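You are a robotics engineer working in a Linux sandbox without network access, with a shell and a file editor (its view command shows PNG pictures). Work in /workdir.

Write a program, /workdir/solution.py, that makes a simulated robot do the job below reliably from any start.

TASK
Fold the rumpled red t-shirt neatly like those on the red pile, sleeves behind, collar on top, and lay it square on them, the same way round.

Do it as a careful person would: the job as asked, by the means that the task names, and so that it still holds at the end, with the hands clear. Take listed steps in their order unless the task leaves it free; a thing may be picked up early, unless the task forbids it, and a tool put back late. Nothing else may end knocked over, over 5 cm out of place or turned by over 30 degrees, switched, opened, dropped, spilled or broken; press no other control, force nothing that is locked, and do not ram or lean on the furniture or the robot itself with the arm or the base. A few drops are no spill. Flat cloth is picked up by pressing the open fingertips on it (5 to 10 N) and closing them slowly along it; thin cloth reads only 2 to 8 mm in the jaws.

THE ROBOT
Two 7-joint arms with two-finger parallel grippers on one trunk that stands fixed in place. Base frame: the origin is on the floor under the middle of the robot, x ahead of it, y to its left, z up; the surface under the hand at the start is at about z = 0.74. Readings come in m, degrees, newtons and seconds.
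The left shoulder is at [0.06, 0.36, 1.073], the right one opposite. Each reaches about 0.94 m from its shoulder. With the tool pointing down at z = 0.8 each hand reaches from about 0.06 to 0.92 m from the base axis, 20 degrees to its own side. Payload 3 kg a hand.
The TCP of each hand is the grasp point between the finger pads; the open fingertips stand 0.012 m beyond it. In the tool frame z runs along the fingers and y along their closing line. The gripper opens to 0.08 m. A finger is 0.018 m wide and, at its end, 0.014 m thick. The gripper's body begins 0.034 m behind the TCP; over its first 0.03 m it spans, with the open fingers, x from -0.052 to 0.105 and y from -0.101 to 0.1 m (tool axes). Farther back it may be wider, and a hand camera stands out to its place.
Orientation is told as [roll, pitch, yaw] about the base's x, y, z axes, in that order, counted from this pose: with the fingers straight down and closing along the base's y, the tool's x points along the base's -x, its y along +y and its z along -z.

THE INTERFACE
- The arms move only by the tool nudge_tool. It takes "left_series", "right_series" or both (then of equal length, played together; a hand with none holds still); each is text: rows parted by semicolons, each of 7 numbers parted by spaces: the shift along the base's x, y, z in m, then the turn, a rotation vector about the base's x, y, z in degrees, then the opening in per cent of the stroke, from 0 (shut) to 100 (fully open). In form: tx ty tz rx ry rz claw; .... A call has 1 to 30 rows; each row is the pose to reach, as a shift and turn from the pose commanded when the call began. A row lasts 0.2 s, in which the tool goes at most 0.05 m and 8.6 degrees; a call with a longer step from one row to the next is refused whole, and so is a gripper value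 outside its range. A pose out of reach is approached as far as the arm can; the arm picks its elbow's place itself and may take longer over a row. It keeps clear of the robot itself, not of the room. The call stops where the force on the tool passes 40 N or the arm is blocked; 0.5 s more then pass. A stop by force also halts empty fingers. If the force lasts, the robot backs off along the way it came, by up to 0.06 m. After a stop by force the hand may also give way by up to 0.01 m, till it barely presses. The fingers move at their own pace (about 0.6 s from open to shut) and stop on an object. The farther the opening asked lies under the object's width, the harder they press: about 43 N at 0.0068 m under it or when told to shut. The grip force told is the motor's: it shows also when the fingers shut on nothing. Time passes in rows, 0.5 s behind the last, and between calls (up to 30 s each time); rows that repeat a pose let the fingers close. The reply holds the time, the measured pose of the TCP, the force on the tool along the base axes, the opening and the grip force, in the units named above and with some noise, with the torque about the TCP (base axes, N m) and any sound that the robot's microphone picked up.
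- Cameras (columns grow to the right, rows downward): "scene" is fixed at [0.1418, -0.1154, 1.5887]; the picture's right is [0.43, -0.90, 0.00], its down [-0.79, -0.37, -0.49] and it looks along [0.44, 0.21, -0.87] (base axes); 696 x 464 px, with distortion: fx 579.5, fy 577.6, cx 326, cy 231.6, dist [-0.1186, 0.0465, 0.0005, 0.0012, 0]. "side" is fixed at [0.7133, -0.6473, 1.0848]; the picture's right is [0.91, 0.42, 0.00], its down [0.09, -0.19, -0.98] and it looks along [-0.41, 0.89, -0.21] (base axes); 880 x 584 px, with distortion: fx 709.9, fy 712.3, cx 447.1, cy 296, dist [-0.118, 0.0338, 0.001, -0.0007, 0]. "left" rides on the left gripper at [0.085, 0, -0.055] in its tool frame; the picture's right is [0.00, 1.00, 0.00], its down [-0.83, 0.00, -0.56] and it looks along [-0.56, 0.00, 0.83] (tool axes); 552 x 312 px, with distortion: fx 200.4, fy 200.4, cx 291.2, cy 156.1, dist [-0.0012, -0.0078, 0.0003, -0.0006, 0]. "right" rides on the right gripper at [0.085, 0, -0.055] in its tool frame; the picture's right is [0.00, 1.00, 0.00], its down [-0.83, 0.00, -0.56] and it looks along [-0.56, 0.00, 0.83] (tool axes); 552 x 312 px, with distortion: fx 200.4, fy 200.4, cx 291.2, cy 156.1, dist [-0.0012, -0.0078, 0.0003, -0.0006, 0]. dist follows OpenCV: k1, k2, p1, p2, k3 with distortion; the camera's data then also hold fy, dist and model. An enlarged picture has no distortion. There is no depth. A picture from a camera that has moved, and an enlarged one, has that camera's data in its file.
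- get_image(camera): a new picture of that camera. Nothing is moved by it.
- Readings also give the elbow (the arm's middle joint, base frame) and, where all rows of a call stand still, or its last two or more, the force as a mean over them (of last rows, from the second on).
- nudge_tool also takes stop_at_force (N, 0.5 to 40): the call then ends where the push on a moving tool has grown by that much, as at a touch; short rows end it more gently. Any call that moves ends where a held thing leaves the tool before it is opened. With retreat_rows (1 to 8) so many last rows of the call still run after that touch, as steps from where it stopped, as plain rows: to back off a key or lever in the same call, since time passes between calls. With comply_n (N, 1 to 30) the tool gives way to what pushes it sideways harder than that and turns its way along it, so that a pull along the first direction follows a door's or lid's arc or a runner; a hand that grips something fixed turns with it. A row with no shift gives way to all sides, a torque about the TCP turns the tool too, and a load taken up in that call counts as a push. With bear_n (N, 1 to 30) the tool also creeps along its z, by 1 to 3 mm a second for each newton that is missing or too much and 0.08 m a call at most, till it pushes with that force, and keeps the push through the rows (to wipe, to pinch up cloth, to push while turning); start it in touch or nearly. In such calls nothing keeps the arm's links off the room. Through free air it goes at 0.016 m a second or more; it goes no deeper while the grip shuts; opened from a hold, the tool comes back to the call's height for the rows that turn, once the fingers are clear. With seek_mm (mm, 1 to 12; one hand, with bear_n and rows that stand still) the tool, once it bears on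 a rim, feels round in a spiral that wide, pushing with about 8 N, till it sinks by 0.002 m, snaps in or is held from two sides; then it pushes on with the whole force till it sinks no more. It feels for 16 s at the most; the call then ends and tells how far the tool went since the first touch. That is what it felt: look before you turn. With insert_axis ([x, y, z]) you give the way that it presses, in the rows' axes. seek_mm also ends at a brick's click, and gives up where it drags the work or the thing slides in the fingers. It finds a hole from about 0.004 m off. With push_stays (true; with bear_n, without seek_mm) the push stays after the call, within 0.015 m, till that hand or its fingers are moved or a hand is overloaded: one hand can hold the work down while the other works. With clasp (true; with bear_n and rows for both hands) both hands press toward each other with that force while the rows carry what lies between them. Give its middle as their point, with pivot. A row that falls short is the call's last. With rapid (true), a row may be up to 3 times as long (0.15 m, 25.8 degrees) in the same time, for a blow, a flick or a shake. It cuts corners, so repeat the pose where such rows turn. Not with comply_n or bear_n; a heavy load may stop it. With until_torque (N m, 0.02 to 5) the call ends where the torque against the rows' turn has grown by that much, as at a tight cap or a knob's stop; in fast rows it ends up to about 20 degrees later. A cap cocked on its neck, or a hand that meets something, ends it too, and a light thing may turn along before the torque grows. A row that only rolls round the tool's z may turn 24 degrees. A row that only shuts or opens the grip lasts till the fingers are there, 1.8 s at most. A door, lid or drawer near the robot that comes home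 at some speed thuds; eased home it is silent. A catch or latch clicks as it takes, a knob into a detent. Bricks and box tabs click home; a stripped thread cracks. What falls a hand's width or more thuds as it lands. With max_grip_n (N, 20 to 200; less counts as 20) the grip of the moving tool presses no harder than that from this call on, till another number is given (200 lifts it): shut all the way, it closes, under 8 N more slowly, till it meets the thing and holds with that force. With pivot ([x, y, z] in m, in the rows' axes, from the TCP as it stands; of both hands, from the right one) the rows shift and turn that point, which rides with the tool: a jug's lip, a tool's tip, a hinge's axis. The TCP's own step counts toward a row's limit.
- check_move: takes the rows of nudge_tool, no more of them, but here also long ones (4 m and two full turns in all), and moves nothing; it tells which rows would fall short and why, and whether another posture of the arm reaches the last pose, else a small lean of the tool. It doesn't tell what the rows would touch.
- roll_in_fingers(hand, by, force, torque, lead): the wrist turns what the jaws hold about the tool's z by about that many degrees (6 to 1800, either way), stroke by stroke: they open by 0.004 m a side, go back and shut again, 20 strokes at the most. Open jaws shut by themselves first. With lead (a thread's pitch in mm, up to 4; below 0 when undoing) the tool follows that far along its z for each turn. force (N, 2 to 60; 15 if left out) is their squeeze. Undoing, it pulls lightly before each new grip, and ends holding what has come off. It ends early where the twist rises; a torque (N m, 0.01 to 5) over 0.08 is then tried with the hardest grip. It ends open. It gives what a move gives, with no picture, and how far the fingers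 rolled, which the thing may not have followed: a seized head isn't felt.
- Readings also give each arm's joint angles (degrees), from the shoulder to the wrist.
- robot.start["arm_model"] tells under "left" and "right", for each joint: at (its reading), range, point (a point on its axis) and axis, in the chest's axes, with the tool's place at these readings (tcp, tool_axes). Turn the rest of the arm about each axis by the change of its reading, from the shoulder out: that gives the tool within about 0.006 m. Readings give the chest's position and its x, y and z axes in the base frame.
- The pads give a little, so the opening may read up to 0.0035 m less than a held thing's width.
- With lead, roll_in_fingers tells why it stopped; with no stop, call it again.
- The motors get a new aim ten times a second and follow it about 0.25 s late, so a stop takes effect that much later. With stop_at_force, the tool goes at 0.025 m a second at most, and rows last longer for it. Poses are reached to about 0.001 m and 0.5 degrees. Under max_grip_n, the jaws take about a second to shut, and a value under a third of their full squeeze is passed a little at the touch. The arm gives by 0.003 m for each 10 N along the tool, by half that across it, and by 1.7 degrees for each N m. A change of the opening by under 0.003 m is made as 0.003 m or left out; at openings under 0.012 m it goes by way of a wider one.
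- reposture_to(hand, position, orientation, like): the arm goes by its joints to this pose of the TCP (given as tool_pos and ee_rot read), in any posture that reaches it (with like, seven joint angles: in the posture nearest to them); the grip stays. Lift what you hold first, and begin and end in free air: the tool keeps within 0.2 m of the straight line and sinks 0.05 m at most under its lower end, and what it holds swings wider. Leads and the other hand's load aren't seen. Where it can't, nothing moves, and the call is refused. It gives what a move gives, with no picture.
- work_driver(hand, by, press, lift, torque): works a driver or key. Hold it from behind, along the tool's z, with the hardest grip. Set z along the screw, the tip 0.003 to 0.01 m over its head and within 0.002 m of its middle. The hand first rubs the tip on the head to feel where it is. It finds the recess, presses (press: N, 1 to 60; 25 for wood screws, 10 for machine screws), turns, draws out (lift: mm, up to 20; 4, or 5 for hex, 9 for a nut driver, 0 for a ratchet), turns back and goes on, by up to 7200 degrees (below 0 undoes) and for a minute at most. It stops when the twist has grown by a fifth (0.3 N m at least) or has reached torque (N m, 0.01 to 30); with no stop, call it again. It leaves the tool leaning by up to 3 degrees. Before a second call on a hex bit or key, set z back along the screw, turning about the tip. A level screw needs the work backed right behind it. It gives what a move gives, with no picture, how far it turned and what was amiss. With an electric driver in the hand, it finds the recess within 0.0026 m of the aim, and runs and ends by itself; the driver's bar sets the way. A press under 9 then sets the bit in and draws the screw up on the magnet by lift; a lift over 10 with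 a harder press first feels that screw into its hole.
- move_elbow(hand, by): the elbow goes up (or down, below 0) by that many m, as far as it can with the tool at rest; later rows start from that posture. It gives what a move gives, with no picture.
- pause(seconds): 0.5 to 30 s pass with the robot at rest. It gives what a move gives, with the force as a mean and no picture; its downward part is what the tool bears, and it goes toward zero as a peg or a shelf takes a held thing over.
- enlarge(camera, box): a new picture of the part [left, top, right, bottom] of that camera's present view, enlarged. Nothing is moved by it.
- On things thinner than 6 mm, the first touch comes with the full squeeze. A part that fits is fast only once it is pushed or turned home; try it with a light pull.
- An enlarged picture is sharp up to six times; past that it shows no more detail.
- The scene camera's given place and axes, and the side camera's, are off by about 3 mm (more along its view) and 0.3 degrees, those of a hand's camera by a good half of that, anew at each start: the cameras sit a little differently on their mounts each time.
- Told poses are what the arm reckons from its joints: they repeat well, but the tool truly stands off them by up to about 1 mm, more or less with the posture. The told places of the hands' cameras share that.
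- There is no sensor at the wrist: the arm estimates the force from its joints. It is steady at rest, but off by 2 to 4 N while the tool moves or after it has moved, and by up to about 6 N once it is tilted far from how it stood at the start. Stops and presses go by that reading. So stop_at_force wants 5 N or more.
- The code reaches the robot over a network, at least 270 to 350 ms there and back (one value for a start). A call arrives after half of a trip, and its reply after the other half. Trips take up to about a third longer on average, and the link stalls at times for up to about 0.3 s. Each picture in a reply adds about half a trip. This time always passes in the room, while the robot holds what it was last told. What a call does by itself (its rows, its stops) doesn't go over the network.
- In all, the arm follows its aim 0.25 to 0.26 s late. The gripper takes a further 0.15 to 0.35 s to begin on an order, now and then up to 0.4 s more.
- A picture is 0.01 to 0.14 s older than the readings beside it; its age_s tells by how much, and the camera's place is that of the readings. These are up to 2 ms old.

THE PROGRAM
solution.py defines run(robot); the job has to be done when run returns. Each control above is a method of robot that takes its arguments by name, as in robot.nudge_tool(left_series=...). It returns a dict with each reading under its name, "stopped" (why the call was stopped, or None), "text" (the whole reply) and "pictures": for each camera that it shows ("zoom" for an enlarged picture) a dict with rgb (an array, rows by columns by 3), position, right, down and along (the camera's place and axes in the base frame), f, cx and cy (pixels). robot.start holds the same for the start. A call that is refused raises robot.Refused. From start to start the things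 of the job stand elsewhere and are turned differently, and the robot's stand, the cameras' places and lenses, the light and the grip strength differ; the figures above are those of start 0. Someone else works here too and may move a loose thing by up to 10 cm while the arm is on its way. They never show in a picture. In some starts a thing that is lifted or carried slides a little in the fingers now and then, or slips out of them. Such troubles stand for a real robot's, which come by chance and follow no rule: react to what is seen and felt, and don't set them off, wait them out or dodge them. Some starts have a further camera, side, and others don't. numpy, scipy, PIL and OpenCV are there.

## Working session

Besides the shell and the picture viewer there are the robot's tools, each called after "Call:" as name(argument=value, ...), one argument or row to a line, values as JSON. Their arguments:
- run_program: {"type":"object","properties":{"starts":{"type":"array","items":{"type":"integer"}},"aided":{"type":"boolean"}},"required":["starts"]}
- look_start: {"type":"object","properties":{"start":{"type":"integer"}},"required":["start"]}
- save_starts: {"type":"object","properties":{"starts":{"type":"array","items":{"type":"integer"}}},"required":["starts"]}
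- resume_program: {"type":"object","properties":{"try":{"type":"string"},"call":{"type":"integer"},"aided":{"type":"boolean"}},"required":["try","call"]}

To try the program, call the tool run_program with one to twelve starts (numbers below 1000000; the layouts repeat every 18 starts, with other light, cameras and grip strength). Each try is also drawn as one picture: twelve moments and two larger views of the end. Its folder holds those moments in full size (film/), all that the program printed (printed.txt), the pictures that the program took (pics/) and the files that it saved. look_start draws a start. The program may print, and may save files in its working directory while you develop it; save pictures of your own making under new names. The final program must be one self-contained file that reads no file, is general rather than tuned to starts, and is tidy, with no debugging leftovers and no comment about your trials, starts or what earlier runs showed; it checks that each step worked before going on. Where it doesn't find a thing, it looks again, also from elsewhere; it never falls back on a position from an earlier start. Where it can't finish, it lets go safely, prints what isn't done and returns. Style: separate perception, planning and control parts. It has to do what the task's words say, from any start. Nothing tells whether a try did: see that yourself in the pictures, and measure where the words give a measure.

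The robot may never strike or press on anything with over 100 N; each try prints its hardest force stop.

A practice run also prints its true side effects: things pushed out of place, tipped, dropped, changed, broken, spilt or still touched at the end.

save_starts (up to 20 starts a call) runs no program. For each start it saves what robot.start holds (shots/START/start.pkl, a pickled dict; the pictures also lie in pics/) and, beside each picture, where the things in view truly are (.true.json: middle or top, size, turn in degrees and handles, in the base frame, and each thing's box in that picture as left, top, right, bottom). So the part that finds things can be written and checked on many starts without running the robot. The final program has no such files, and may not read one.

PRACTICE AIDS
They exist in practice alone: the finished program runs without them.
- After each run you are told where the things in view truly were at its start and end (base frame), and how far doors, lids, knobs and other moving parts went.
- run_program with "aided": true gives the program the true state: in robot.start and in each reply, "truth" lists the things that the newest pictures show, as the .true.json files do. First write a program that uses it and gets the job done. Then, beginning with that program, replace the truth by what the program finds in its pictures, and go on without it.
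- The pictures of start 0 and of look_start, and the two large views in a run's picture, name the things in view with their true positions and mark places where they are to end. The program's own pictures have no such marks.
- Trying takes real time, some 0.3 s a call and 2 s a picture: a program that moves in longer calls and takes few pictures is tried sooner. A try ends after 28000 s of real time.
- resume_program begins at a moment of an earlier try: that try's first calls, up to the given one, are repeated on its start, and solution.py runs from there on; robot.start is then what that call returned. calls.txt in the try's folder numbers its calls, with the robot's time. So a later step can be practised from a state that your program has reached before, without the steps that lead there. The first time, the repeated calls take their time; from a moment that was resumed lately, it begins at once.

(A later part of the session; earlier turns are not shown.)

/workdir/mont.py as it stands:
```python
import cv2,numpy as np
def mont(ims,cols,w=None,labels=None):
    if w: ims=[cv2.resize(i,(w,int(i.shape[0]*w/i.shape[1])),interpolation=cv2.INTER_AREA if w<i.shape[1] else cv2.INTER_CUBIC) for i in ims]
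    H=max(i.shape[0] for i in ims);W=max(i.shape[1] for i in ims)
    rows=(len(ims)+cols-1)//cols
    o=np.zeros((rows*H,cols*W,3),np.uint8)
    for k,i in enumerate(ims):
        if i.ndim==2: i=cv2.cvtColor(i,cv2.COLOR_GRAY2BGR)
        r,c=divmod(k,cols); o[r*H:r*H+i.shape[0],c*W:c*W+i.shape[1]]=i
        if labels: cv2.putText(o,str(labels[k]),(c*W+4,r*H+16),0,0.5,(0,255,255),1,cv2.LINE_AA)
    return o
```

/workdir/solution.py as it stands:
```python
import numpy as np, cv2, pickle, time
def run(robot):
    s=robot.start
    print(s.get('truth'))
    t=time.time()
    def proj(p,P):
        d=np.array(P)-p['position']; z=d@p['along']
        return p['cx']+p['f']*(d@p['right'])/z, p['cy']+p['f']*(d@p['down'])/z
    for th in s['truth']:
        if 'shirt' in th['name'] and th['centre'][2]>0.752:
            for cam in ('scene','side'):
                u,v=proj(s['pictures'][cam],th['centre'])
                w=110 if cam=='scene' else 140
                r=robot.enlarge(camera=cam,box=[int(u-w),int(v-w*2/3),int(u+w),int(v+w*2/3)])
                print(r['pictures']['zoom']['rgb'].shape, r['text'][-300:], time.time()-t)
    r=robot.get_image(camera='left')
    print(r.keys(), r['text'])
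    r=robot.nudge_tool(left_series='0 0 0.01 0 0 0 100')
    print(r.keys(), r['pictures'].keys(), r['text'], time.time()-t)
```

Call:
run_program(
  starts=[5],
  aided=true,
)

```text
start 5: the program ran to its end; ended at 3 s after 6 calls; force stops 0; side effects: none; picture: runs/002_start5/film.png
truly, at the start (base frame, m): red t-shirt middle [0.579, 0.05, 0.756], its own corners (two of the hem, then the upper outer ends) [[0.513, -0.01, 0.742], [0.697, -0.051, 0.752], [0.663, 0.048, 0.749], [0.585, 0.162, 0.741]], the middle of its top edge [0.669, 0.019, 0.747], 36% lying open; folded red t-shirt middle [0.489, 0.354, 0.77], turned -112.0 degrees; folded red t-shirt middle [0.492, 0.356, 0.75], turned -115.0 degrees; red clamp bar middle [0.522, -0.447, 0.758], turned 0.0 degrees; bar rest middle [0.522, -0.475, 0.746], turned -90.0 degrees; cork strip middle [0.522, -0.503, 0.755], turned 0.0 degrees
truly, at the end (base frame, m): red t-shirt middle [0.579, 0.05, 0.756], its own corners (two of the hem, then the upper outer ends) [[0.513, -0.01, 0.742], [0.697, -0.051, 0.752], [0.663, 0.048, 0.749], [0.585, 0.162, 0.741]], the middle of its top edge [0.669, 0.019, 0.747], 36% lying open; folded red t-shirt middle [0.489, 0.354, 0.77], turned -112.0 degrees; folded red t-shirt middle [0.492, 0.356, 0.75], turned -115.0 degrees; red clamp bar middle [0.522, -0.447, 0.758], turned 0.0 degrees; bar rest middle [0.522, -0.475, 0.746], turned -90.0 degrees; cork strip middle [0.522, -0.503, 0.755], turned 0.0 degrees
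ners': [[0.513, -0.01, 0.742], [0.697, -0.051, 0.752], [0.663, 0.048, 0.749], [0.585, 0.162, 0.741]], 'lies_open': 0.36, 'neck': [0.669, 0.019, 0.747]}, {'name': 'folded red t-shirt', 'centre': [0.489, 0.354, 0.77], 'size': [0.18, 0.199, 0.02], 'yaw': -112.0, 'tilt': 0, 'foot_top_z': [0.76, 0.781]}, {'name': 'folded red t-shirt', 'centre': [0.492, 0.356, 0.75], 'size': [0.18, 0.199, 0.02], 'yaw': -115.0, 'tilt': 0, 'foot_top_z': [0.737, 0.762]}, {'name': 'red clamp bar', 'centre': [0.522, -0.447, 0.758], 'size': [0.224, 0.022, 0.012], 'yaw': 0.0, 'tilt': 0, 'foot_top_z': [0.752, 0.764]}, {'name': 'bar rest', 'centre': [0.522, -0.475, 0.746], 'size': [0.11, 0.172, 0.012], 'yaw': -90.0, 'tilt': 0, 'foot_top_z': [0.74, 0.752]}, {'name': 'cork strip', 'centre': [0.522, -0.503, 0.755], 'size': [0.224, 0.022, 0.006], 'yaw': 0.0, 'tilt': 0, 'foot_top_z': [0.752, 0.758]}]
(460, 696, 3) 3.09 times; it has an f, cx and cy of its own 1.7315669059753418
(580, 880, 3) 3.03 times; it has an f, cx and cy of its own 3.8622608184814453
(460, 696, 3) 3.02 times; it has an f, cx and cy of its own 5.422130346298218
(580, 880, 3) 3.10 times; it has an f, cx and cy of its own 7.442266225814819
dict_keys(['stopped', 'text', 'taken', 'truth', 'pictures']) taken
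dict_keys(['stopped', 'text', 'time_s', 'left_tool_pos', 'left_ee_rot', 'left_wrist_force', 'left_wrist_torque', 'left_finger_gap', 'left_finger_force', 'left_joint angles', 'left_elbow', 'right_tool_pos', 'right_ee_rot', 'right_wrist_force', 'right_wrist_torque', 'right_finger_gap', 'right_finger_force', 'right_joint angles', 'right_elbow', "left joints allow a turn about the tool's z of", 'chest position', 'chest axes', 'truth', 'pictures']) dict_keys([]) time_s: 3.3
left_tool_pos: [0.6078, 0.3451, 0.9978]
left_ee_rot: [0.0, 0.0, 0.0]
left_wrist_force: [-0.3, 1.5, -2.0]
left_wrist_torque: [-0.15, 0.07, 0.03]
left_finger_gap: 0.0801
left_finger_force: 0.1
left_joint angles: [1.6, 4.8, -0.1, 124.0, 0.0, 51.2, 1.6]
left_elbow: [0.1691, 0.3571, 1.3811]
right_tool_pos: [0.6169, -0.2265, 1.0717]
right_ee_rot: [0.0, 0.0, 0.0]
right_wrist_force: [0.0, 0.0, -0.1]
right_wrist_torque: [0.0, 0.0, 0.0]
right_finger_gap: 0.0801
right_finger_force: 0.0
right_joint angles: [8.5, 4.3, 5.2, 113.1, -0.4, 62.7, 13.8]
right_elbow: [0.1631, -0.3373, 1.382]
left joints allow a turn about the tool's z of: [210.0, -110.0]
chest position: [-0.0001, -0.0001, 1.0729]
chest axes: [[1.0, 0.0, 0.0], [0.0, 1.0, 0.0], [0.0, 0.0, 1.0]] 9.782951831817627
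```

```bash
cd /workdir; ls -R runs/002_start5; cat runs/002_start5/calls.txt; python3 -c "
from mont import *
import glob
f=sorted(glob.glob('runs/002_start5/pics/*zoom*.png'))
cv2.imwrite('view/a.png',mont([cv2.imread(x) for x in f],2,880))"
```

```text
runs/002_start5:
calls.txt
film
film.png
pics
printed.txt
solution.py

runs/002_start5/film:
00_0s.png
01_0s.png
02_0s.png
03_0s.png
04_0s.png
05_0s.png
06_3s.png
07_3s.png
08_3s.png
09_3s.png
10_3s.png
11_3s.png

runs/002_start5/pics:
000_left.json
000_left.png
000_right.json
000_right.png
000_scene.json
000_scene.png
000_side.json
000_side.png
001_zoom.json
001_zoom.png
002_zoom.json
002_zoom.png
003_zoom.json
003_zoom.png
004_zoom.json
004_zoom.png
005_left.json
005_left.png
1 0.2 s enlarge
2 0.7 s enlarge
3 1.2 s enlarge
4 1.7 s enlarge
5 2.1 s get_image
6 3.3 s nudge_tool
```

View /workdir/view/a.png

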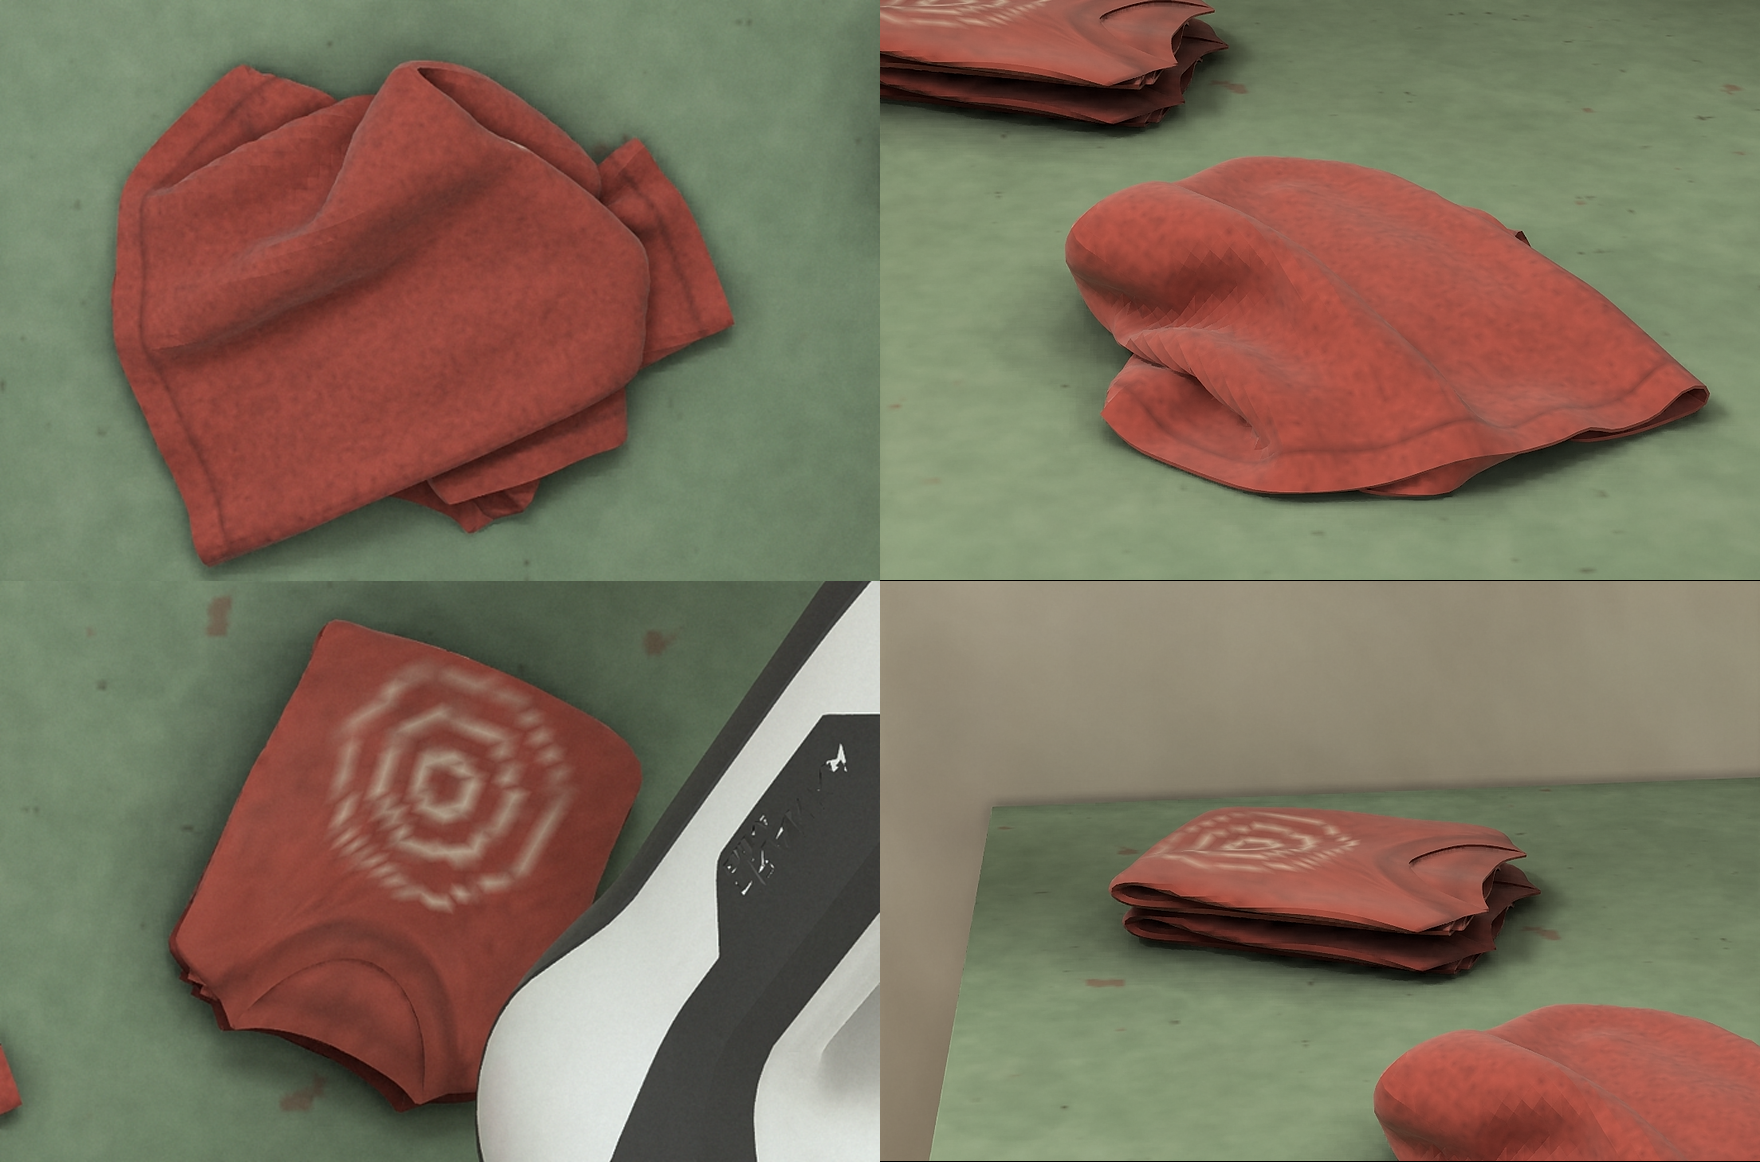

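```bash
cd /workdir; cat > util.py <<'E'
import numpy as np, cv2, json, pickle, glob
from mont import mont
def load(png):
    p=json.load(open(png[:-4]+'.json'))
    for k in ('position','right','down','along'): p[k]=np.array(p[k])
    p['rgb']=cv2.imread(png)[...,::-1].copy()
    return p
def project(p,P):
    d=np.asarray(P,float)-p['position']; z=d@p['along']
    x=d@p['right']/z; y=d@p['down']/z
    if p.get('dist') is not None:
        k1,k2,p1,p2,k3=p['dist']; r=x*x+y*y
        s=1+r*(k1+r*(k2+r*k3))
        x,y=x*s+2*p1*x*y+p2*(r+2*x*x), y*s+p1*(r+2*y*y)+2*p2*x*y
    uv=np.stack([p['cx']+p['f']*x,p['cy']+p.get('fy',p['f'])*y],-1)
    uv[z<=0]=-1000
    return uv
def ortho(p,x0=0.15,x1=1.05,y0=-0.7,y1=0.7,z=0.745,res=0.002):
    X,Y=np.meshgrid(np.arange(x1,x0,-res),np.arange(y1,y0,-res),indexing='ij')
    uv=project(p,np.stack([X,Y,X*0+z],-1)).astype(np.float32)
    return cv2.remap(p['rgb'],uv[...,0],uv[...,1],cv2.INTER_CUBIC)[...,::-1].copy()
def grid(im,x1=1.05,y1=0.7,res=0.002,step=0.1):
    o=im.copy()
    for x in np.arange(0,1.3,step):
        r=int(round((x1-x)/res)); cv2.line(o,(0,r),(o.shape[1],r),(255,255,255),1); cv2.putText(im,'%.2f'%x,(2,r),0,0.4,(0,255,255))
    for y in np.arange(-1,1,step):
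        c=int(round((y1-y)/res)); cv2.line(o,(c,0),(c,o.shape[0]),(255,255,255),1); cv2.putText(im,'%.2f'%y,(c,im.shape[0]-3),0,0.4,(0,255,255))
    return cv2.addWeighted(im,0.8,o,0.2,0)
E
python3 -c "
from util import *
ims=[]
L=[0,2,4,7,9,12,13,15,16]
for s in L:
    d=pickle.load(open(f'shots/{s}/start.pkl','rb')); ims.append(grid(ortho(d['pictures']['scene'])))
cv2.imwrite('view/a.png',mont(ims,3,None,L))"
```

```text
(no output)
```

View /workdir/view/a.png

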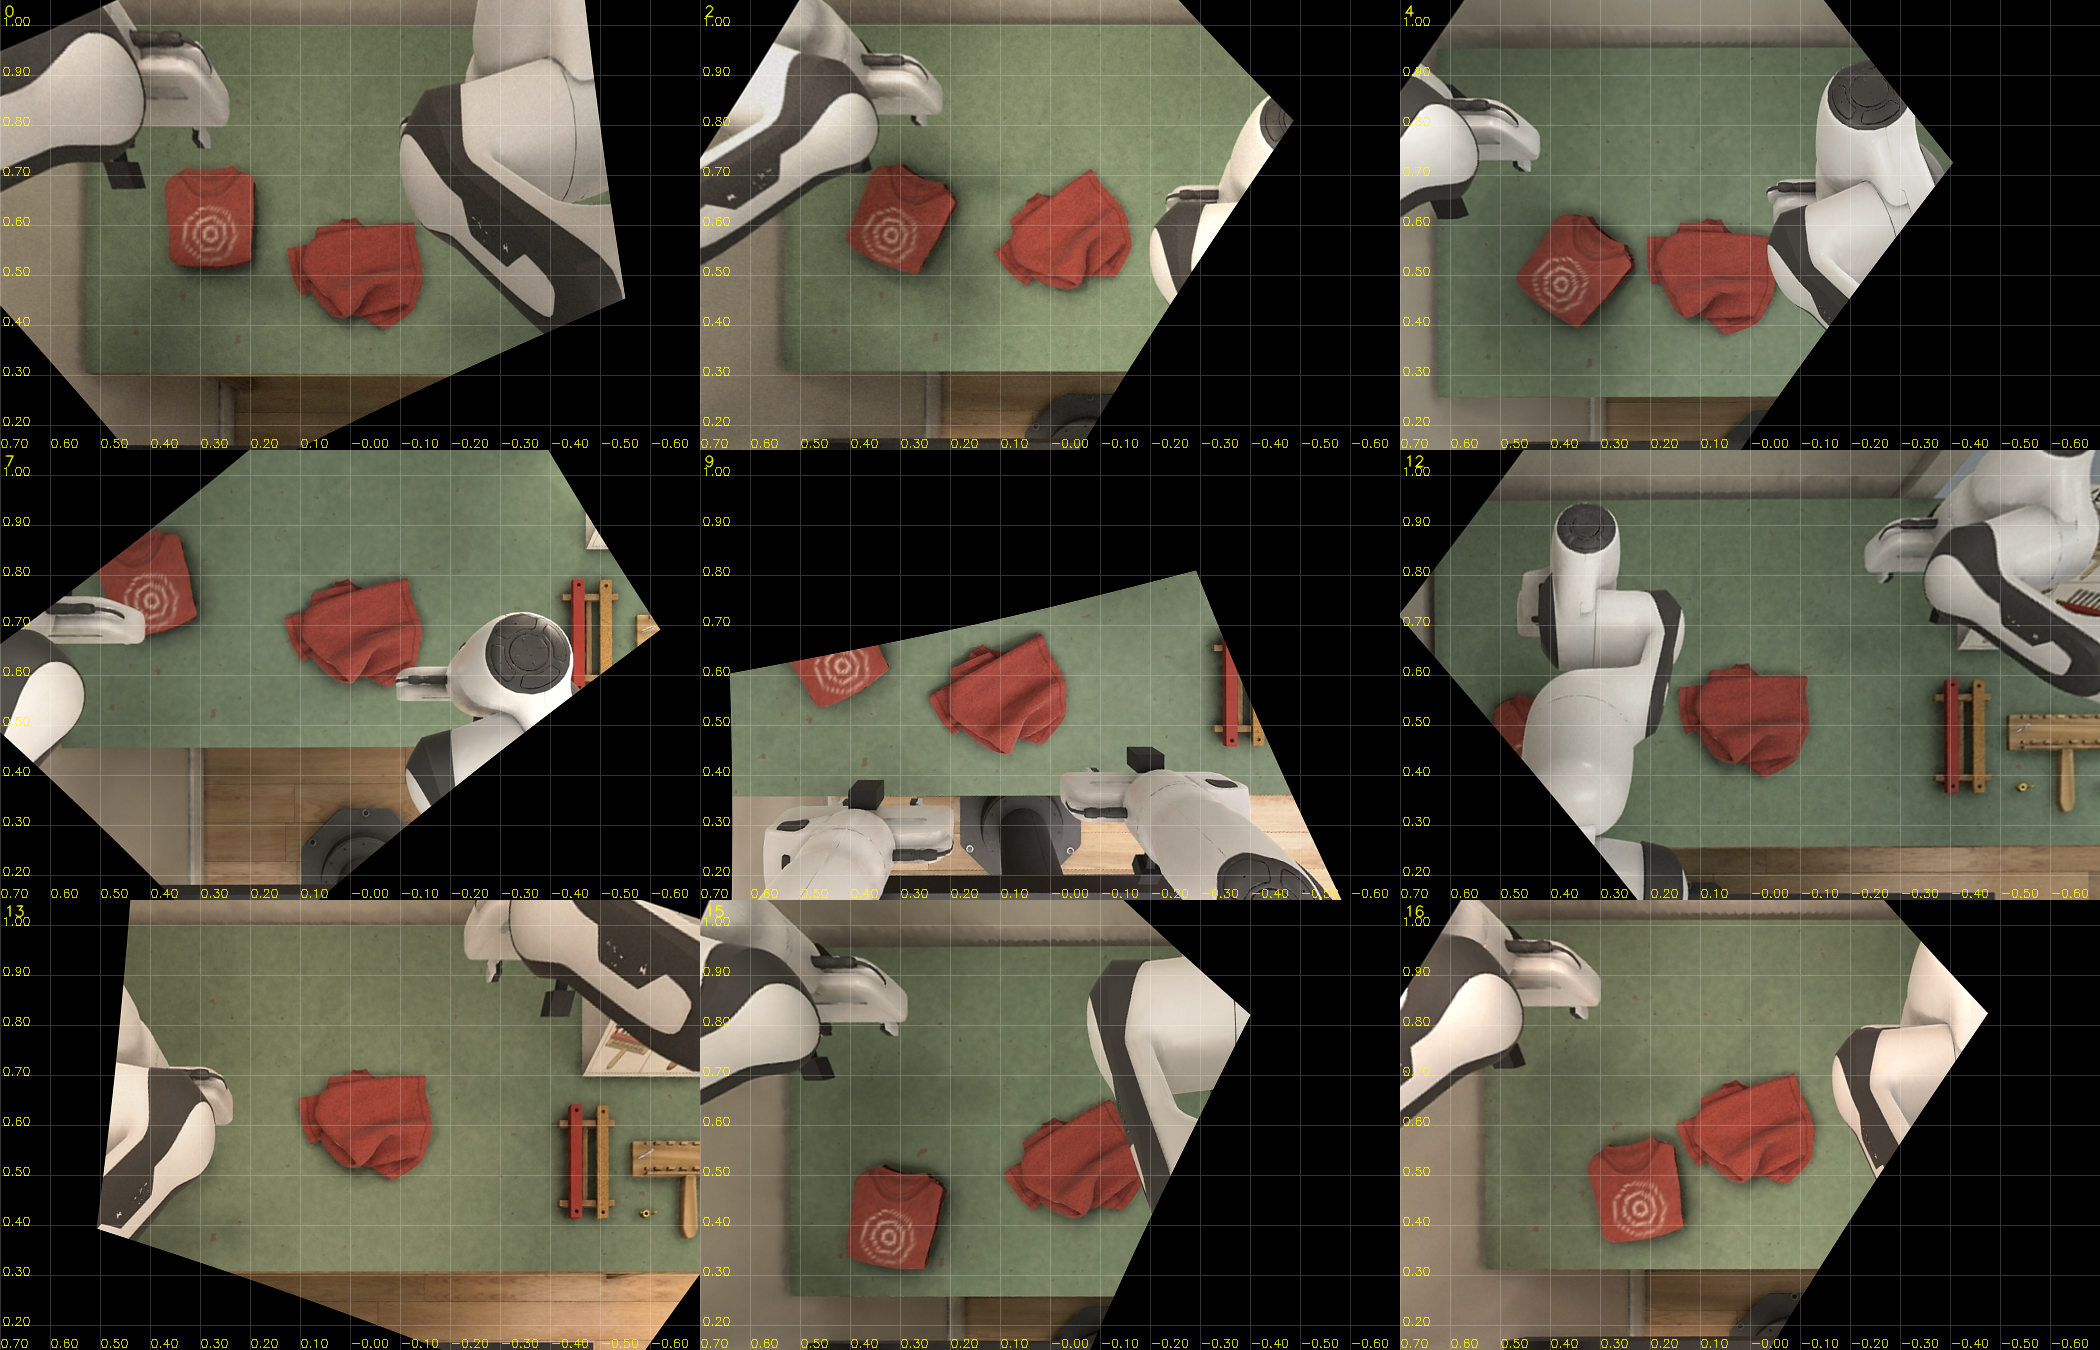

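```bash
cd /workdir; mkdir -p dev; cat > dev/lib.py <<'E'
import numpy as np, cv2, pickle, time, math
from scipy.spatial.transform import Rotation as Rot, Slerp
R0=np.diag([-1.,1.,-1.])
T0=time.time()
def ori(yaw=0,tilt=0,toward=0):
    """yaw about z, then fingers lean by tilt toward the heading `toward`."""
    a=np.radians(toward)
    return Rot.from_rotvec(np.radians(tilt)*np.array([np.sin(a),-np.cos(a),0]))*Rot.from_euler('z',yaw,degrees=True)
class Arms:
    def __init__(s,robot):
        s.r=robot; s.last=robot.start; s.grip={h:min(100,robot.start[h+'_finger_gap']/0.0008) for h in('left','right')}
        for h in s.grip:
            if s.grip[h]<15: s.grip[h]=0
    def pos(s,h): return np.array(s.last[h+'_tool_pos'])
    def rot(s,h): return Rot.from_euler('xyz',s.last[h+'_ee_rot'],degrees=True)
    def show(s,tag=''):
        l=s.last
        print('[%s] t=%.1f real=%.0f stop=%s'%(tag,l['time_s'],time.time()-T0,l['stopped']))
        for h in('left','right'):
            print('    ',h,l[h+'_tool_pos'],l[h+'_ee_rot'],'F',l[h+'_wrist_force'],'gap',l[h+'_finger_gap'],l[h+'_finger_force'],'q',l[h+'_joint angles'])
        extra=[x for x in l['text'].split('\n') if not x.startswith(('left_','right_','time_s','chest','left joints','right joints'))]
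        if extra: print('    ',extra)
    def play(s,paths,tag='',**kw):
        """paths: hand -> list of (pos,rot,grip) rows, absolute."""
        n=len(next(iter(paths.values())))
        for i in range(0,n,30):
            a={}
            for h,rows in paths.items():
                p0,r0=(s.pos(h),s.rot(h)) if i==0 else rows[i-1][:2]
                a[h+'_series']=';'.join('%.4f %.4f %.4f %.2f %.2f %.2f %.1f'%(*(p-p0),*(r*r0.inv()).as_rotvec(degrees=True),g) for p,r,g in rows[i:i+30])
                s.grip[h]=rows[min(i+29,n-1)][2]
            s.last=s.r.nudge_tool(**a,**kw)
            if s.last['stopped']: break
        s.show(tag)
        return s.last
    def go(s,tag='',speed=0.045,turn=8,hold=0,**kw):
        """left=[(pos,rot,grip),...] waypoints; None keeps."""
        W={h:kw.pop(h) for h in('left','right') if h in kw}
        W={h:(w if isinstance(w,list) else [w]) for h,w in W.items()}
        cur={h:(s.pos(h),s.rot(h),s.grip[h]) for h in W}
        rows={h:[] for h in W}
        for k in range(len(next(iter(W.values())))):
            nxt={}
            for h in W:
                w=tuple(W[h][k])+(None,)*3
                nxt[h]=(cur[h][0] if w[0] is None else np.array(w[0],float),cur[h][1] if w[1] is None else w[1],cur[h][2] if w[2] is None else w[2])
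            n=max(1,*[math.ceil(max(np.linalg.norm(nxt[h][0]-cur[h][0])/speed,np.degrees((nxt[h][1]*cur[h][1].inv()).magnitude())/turn)) for h in W])
            for h in W:
                rv=(nxt[h][1]*cur[h][1].inv()).as_rotvec()
                for i in range(1,n+1):
                    t=i/n
                    rows[h].append((cur[h][0]+(nxt[h][0]-cur[h][0])*t,Rot.from_rotvec(rv*t)*cur[h][1],cur[h][2]+(nxt[h][2]-cur[h][2])*t))
            cur=nxt
        for h in W: rows[h]+=[rows[h][-1]]*hold
        return s.play(rows,tag,**kw)
    def pinch(s,hands,force=7,n=8,tag='pinch'):
        rows={h:[(s.pos(h),s.rot(h),s.grip[h])]*3+[(s.pos(h),s.rot(h),s.grip[h]*(1-i/n)) for i in range(1,n+1)]+[(s.pos(h),s.rot(h),0)]*2 for h in hands}
        return s.play(rows,tag,bear_n=force)
    def pic(s,*cams):
        out=[]
        for c in cams:
            r=s.r.get_image(camera=c); out.append(r['pictures'][c])
            if 'truth' in r:
                s.truth=r['truth']
        if hasattr(s,'truth'):
            for t in s.truth:
                if t['name']=='red t-shirt': print('   TRUTH',{k:v for k,v in t.items() if k not in('name','box')})
        return out
def shirt(truth): return [t for t in truth if t['name']=='red t-shirt'][0]
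def V(*a): return np.array(a,float)
E
cat > dev/e1.py <<'E'
def run(robot):
    A=Arms(robot)
    t=shirt(robot.start['truth'])
    a,b=np.array(t['own_corners'][:2])
    # B: far corner, left hand
    pb=V(0.682,-0.040,0.80); pa=V(0.524,-0.015,0.80)
    A.go('over',left=[((0.65,0.1,0.95),ori(-80),60),(pb+V(0,0,0.05),ori(-160),60)],right=[((0.5,-0.25,1.0),ori(0),60),((0.45,-0.25,0.95),ori(45),60)])
    A.pic('left','scene')
    A.go('down',left=((*pb[:2],0.775),))
    A.go('touch',left=((*pb[:2],0.745),),stop_at_force=6)
    A.pic('left','side')
    A.pinch(['left'])
    A.pic('left','side')
    A.go('lift',left=((*pb[:2],0.85),),speed=0.03)
    A.pic('left','side','scene')
E
cat dev/lib.py dev/e1.py > solution.py
```

```text
(no output)
```

Call:
run_program(
  starts=[5],
  aided=true,
)

```text
start 5: the program ran to its end; ended at 23 s after 14 calls; force stops 0; side effects: dyed tee is still touched; picture: runs/003_start5/film.png
truly, at the start (base frame, m): red t-shirt middle [0.579, 0.05, 0.756], its own corners (two of the hem, then the upper outer ends) [[0.513, -0.01, 0.742], [0.697, -0.051, 0.752], [0.663, 0.048, 0.749], [0.585, 0.162, 0.741]], the middle of its top edge [0.669, 0.019, 0.747], 36% lying open; folded red t-shirt middle [0.489, 0.354, 0.77], turned -112.0 degrees; folded red t-shirt middle [0.492, 0.356, 0.75], turned -115.0 degrees; red clamp bar middle [0.522, -0.447, 0.758], turned 0.0 degrees; bar rest middle [0.522, -0.475, 0.746], turned -90.0 degrees; cork strip middle [0.522, -0.503, 0.755], turned 0.0 degrees
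truly, at the end (base frame, m): red t-shirt middle [0.591, 0.04, 0.761], its own corners (two of the hem, then the upper outer ends) [[0.516, -0.025, 0.742], [0.687, -0.038, 0.841], [0.673, 0.033, 0.748], [0.6, 0.153, 0.741]], the middle of its top edge [0.677, 0.005, 0.744], 34% lying open; red clamp bar middle [0.522, -0.447, 0.758], turned 0.0 degrees; bar rest middle [0.522, -0.475, 0.746], turned -90.0 degrees; cork strip middle [0.522, -0.503, 0.755], turned 0.0 degrees; folded red t-shirt middle [0.489, 0.354, 0.77], turned -112.0 degrees; folded red t-shirt middle [0.492, 0.356, 0.75], turned -115.0 degrees
47]}
[down] t=7.1 real=10 stop=None
     left [0.6822, -0.0406, 0.7754] [0.0, -0.2, -159.9] F [-1.7, 1.4, 0.0] gap 0.048 0.1 q [15.8, 60.4, 23.8, 73.4, -26.3, 51.6, -114.7]
     right [0.4496, -0.25, 0.9501] [0.0, 0.0, 44.9] F [0.4, 1.5, -0.5] gap 0.0477 0.2 q [14.2, -13.2, 1.6, 153.4, 0.6, 39.8, -29.6]
[touch] t=9.1 real=26 stop=stopped in row 1 (left hand): the force on the tool changed by as much as was asked; the commanded pose now lies on the row's line, as far along as the tool got
     left [0.682, -0.0403, 0.7564] [-0.1, -0.2, -159.9] F [0.4, 1.7, 2.5] gap 0.048 0.0 q [16.3, 62.5, 23.2, 72.3, -26.7, 50.6, -114.6]
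     right [0.4498, -0.25, 0.9501] [0.0, 0.0, 44.9] F [0.4, 1.2, -1.0] gap 0.0477 0.1 q [14.2, -13.2, 1.6, 153.4, 0.6, 39.8, -29.7]
     ["stopped in row 1 (left hand): the force on the tool changed by as much as was asked; the commanded pose now lies on the row's line, as far along as the tool got"]
   TRUTH {'centre': [0.579, 0.05, 0.756], 'corners': [[0.514, 0.14, 0.742], [0.517, -0.074, 0.742], [0.698, -0.042, 0.742], [0.595, 0.182, 0.752]], 'top_z': 0.799, 'own_corners': [[0.513, -0.01, 0.742], [0.697, -0.043, 0.752], [0.663, 0.048, 0.747], [0.585, 0.162, 0.741]], 'lies_open': 0.36, 'neck': [0.668, 0.02, 0.742]}
[pinch] t=18.7 real=116 stop=None
     left [0.6823, -0.0399, 0.7558] [0.1, 0.2, -159.8] F [0.0, 2.2, 6.9] gap 0.0039 5.5 q [16.4, 62.4, 23.0, 72.6, -27.0, 50.0, -114.3]
     right [0.4497, -0.25, 0.9502] [0.0, 0.0, 44.9] F [0.4, 1.3, -1.1] gap 0.0477 0.1 q [14.2, -13.2, 1.6, 153.4, 0.6, 39.8, -29.7]
   TRUTH {'centre': [0.589, 0.04, 0.755], 'corners': [[0.491, 0.053, 0.77], [0.553, -0.092, 0.743], [0.694, -0.037, 0.741], [0.612, 0.173, 0.751]], 'top_z': 0.799, 'own_corners': [[0.514, -0.019, 0.742], [0.688, -0.038, 0.75], [0.673, 0.033, 0.746], [0.601, 0.153, 0.741]], 'lies_open': 0.35, 'neck': [0.677, 0.004, 0.742]}
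[lift] t=21.3 real=144 stop=None
     left [0.6809, -0.04, 0.8454] [0.1, 0.1, -159.8] F [-1.4, 1.6, -1.4] gap 0.0036 4.4 q [14.2, 52.8, 25.8, 76.8, -24.7, 55.8, -114.8]
     right [0.45, -0.25, 0.95] [0.1, 0.0, 44.9] F [-0.1, 1.5, -1.1] gap 0.0477 0.0 q [14.2, -13.2, 1.5, 153.4, 0.6, 39.8, -29.7]
   TRUTH {'centre': [0.591, 0.04, 0.761], 'corners': [[0.498, -0.052, 0.752], [0.68, -0.058, 0.816], [0.662, 0.12, 0.748], [0.528, 0.135, 0.742]], 'top_z': 0.853, 'own_corners': [[0.516, -0.025, 0.742], [0.687, -0.038, 0.841], [0.673, 0.033, 0.748], [0.6, 0.153, 0.741]], 'lies_open': 0.34, 'neck': [0.677, 0.005, 0.744]}
```

```bash
cd /workdir; cat > pics.py <<'E'
import sys,glob,os
from mont import *
# usage: pics.py run [cols] [w] [filter...]
run=glob.glob('runs/%03d_*'%int(sys.argv[1]))[0]
cols=int(sys.argv[2]) if len(sys.argv)>2 else 3
w=int(sys.argv[3]) if len(sys.argv)>3 else 620
f=[x for x in sorted(glob.glob(run+'/pics/*.png')) if not os.path.basename(x).startswith('000')]
if len(sys.argv)>4: f=[x for x in f if any(k in os.path.basename(x) for k in sys.argv[4:])]
cv2.imwrite('view/a.png',mont([cv2.imread(x) for x in f],cols,w,[os.path.basename(x) for x in f]))
print(len(f))
E
python3 pics.py 3; cat runs/003_start5/calls.txt
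```

```text
9
1 5.0 s nudge_tool
2 5.3 s get_image
3 5.7 s get_image
4 7.1 s nudge_tool
5 9.1 s nudge_tool
6 9.4 s get_image
7 9.9 s get_image
8 18.7 s nudge_tool
9 19.0 s get_image
10 19.5 s get_image
11 21.3 s nudge_tool
12 21.6 s get_image
13 22.1 s get_image
14 22.6 s get_image
```

View /workdir/view/a.png

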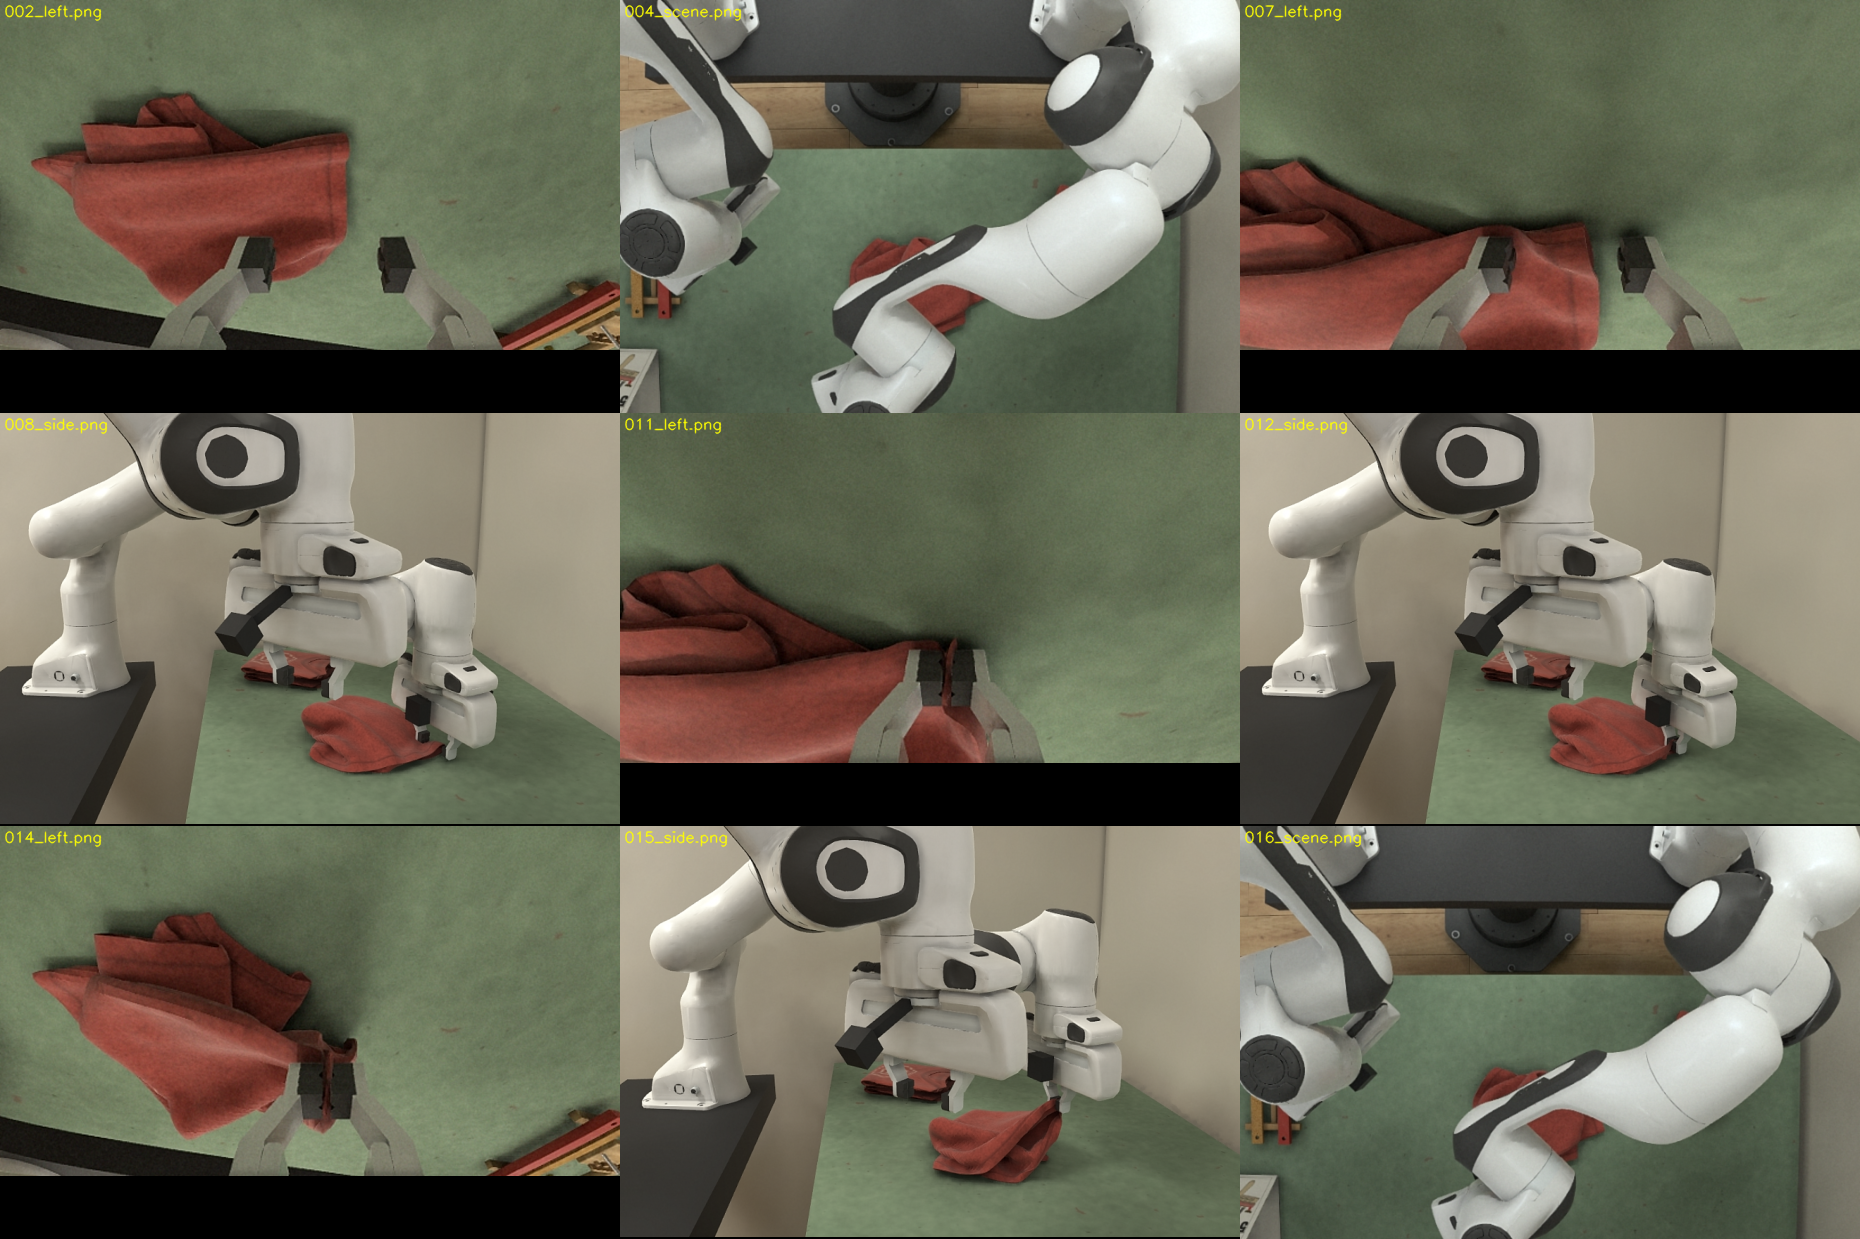

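```bash
cd /workdir; cat >> dev/lib.py <<'E'
def U(deg): return V(np.cos(np.radians(deg)),np.sin(np.radians(deg)),0)
def at(p,z): return V(p[0],p[1],z)
def head(v): return np.degrees(np.arctan2(v[1],v[0]))
def grab(A,targets,z_touch=0.754,force=7,n=2,opening=60):
    """targets: hand->(pos,rot); hands already hover."""
    A.go('down',**{h:(at(p,z_touch+0.003),r,opening) for h,(p,r) in targets.items()},speed=0.035)
    rows={h:[(A.pos(h),A.rot(h),opening)]*2+[(A.pos(h),A.rot(h),opening*(1-i/n)) for i in range(1,n+1)] for h in targets}
    return A.play(rows,'pinch',bear_n=force)
E
cat > dev/e2.py <<'E'
def run(robot):
    A=Arms(robot)
    t=shirt(robot.start['truth'])
    a,b=np.array(t['own_corners'][:2])
    rot=head(b-a)+12.6
    var={0:1,1:2,2:3}.get(0 if abs(a[0]-0.513)<0.002 else 1 if abs(a[0]-0.432)<0.002 else 2)
    print('var',var,rot)
    pa=a+0.016*U(-45+rot)+0.008*U(45+rot); ra=ori(-45+rot)
    A.go('over',right=[(at(pa,0.84),ra,60)],left=[((0.55,0.33,1.0),ori(-90),60)])
    grab(A,{'right':(pa,ra)},n=var)
    A.pic('right')
    pr=at(pa,0.80)+V(0.02,-0.15,0)
    A.go('aside',right=[(at(pa,0.79),),(pr,ori(45,20,90))])
    A.pic('scene')
    t=shirt(A.truth); a,b=np.array(t['own_corners'][:2])
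    pb=b+0.016*U(200+rot)+0.008*U(110+rot); rb=ori(-160+rot)
    A.go('overB',left=[(at(pb,0.85),rb,60)])
    A.pic('left')
    grab(A,{'left':(pb,rb)},n=var)
    A.pic('left')
    y=-0.08; x=0.55
    A.go('lift',left=[((x+0.05,y+0.1,0.95),ori(-120)),((x,y+0.12,1.22),ori(-90))],right=[((x,y-0.1,0.95),ori(70,10,90)),((x,y-0.12,1.22),ori(90))])
    A.pic('scene','side','left')
E
cat dev/lib.py dev/e2.py > solution.py
```

```text
(no output)
```

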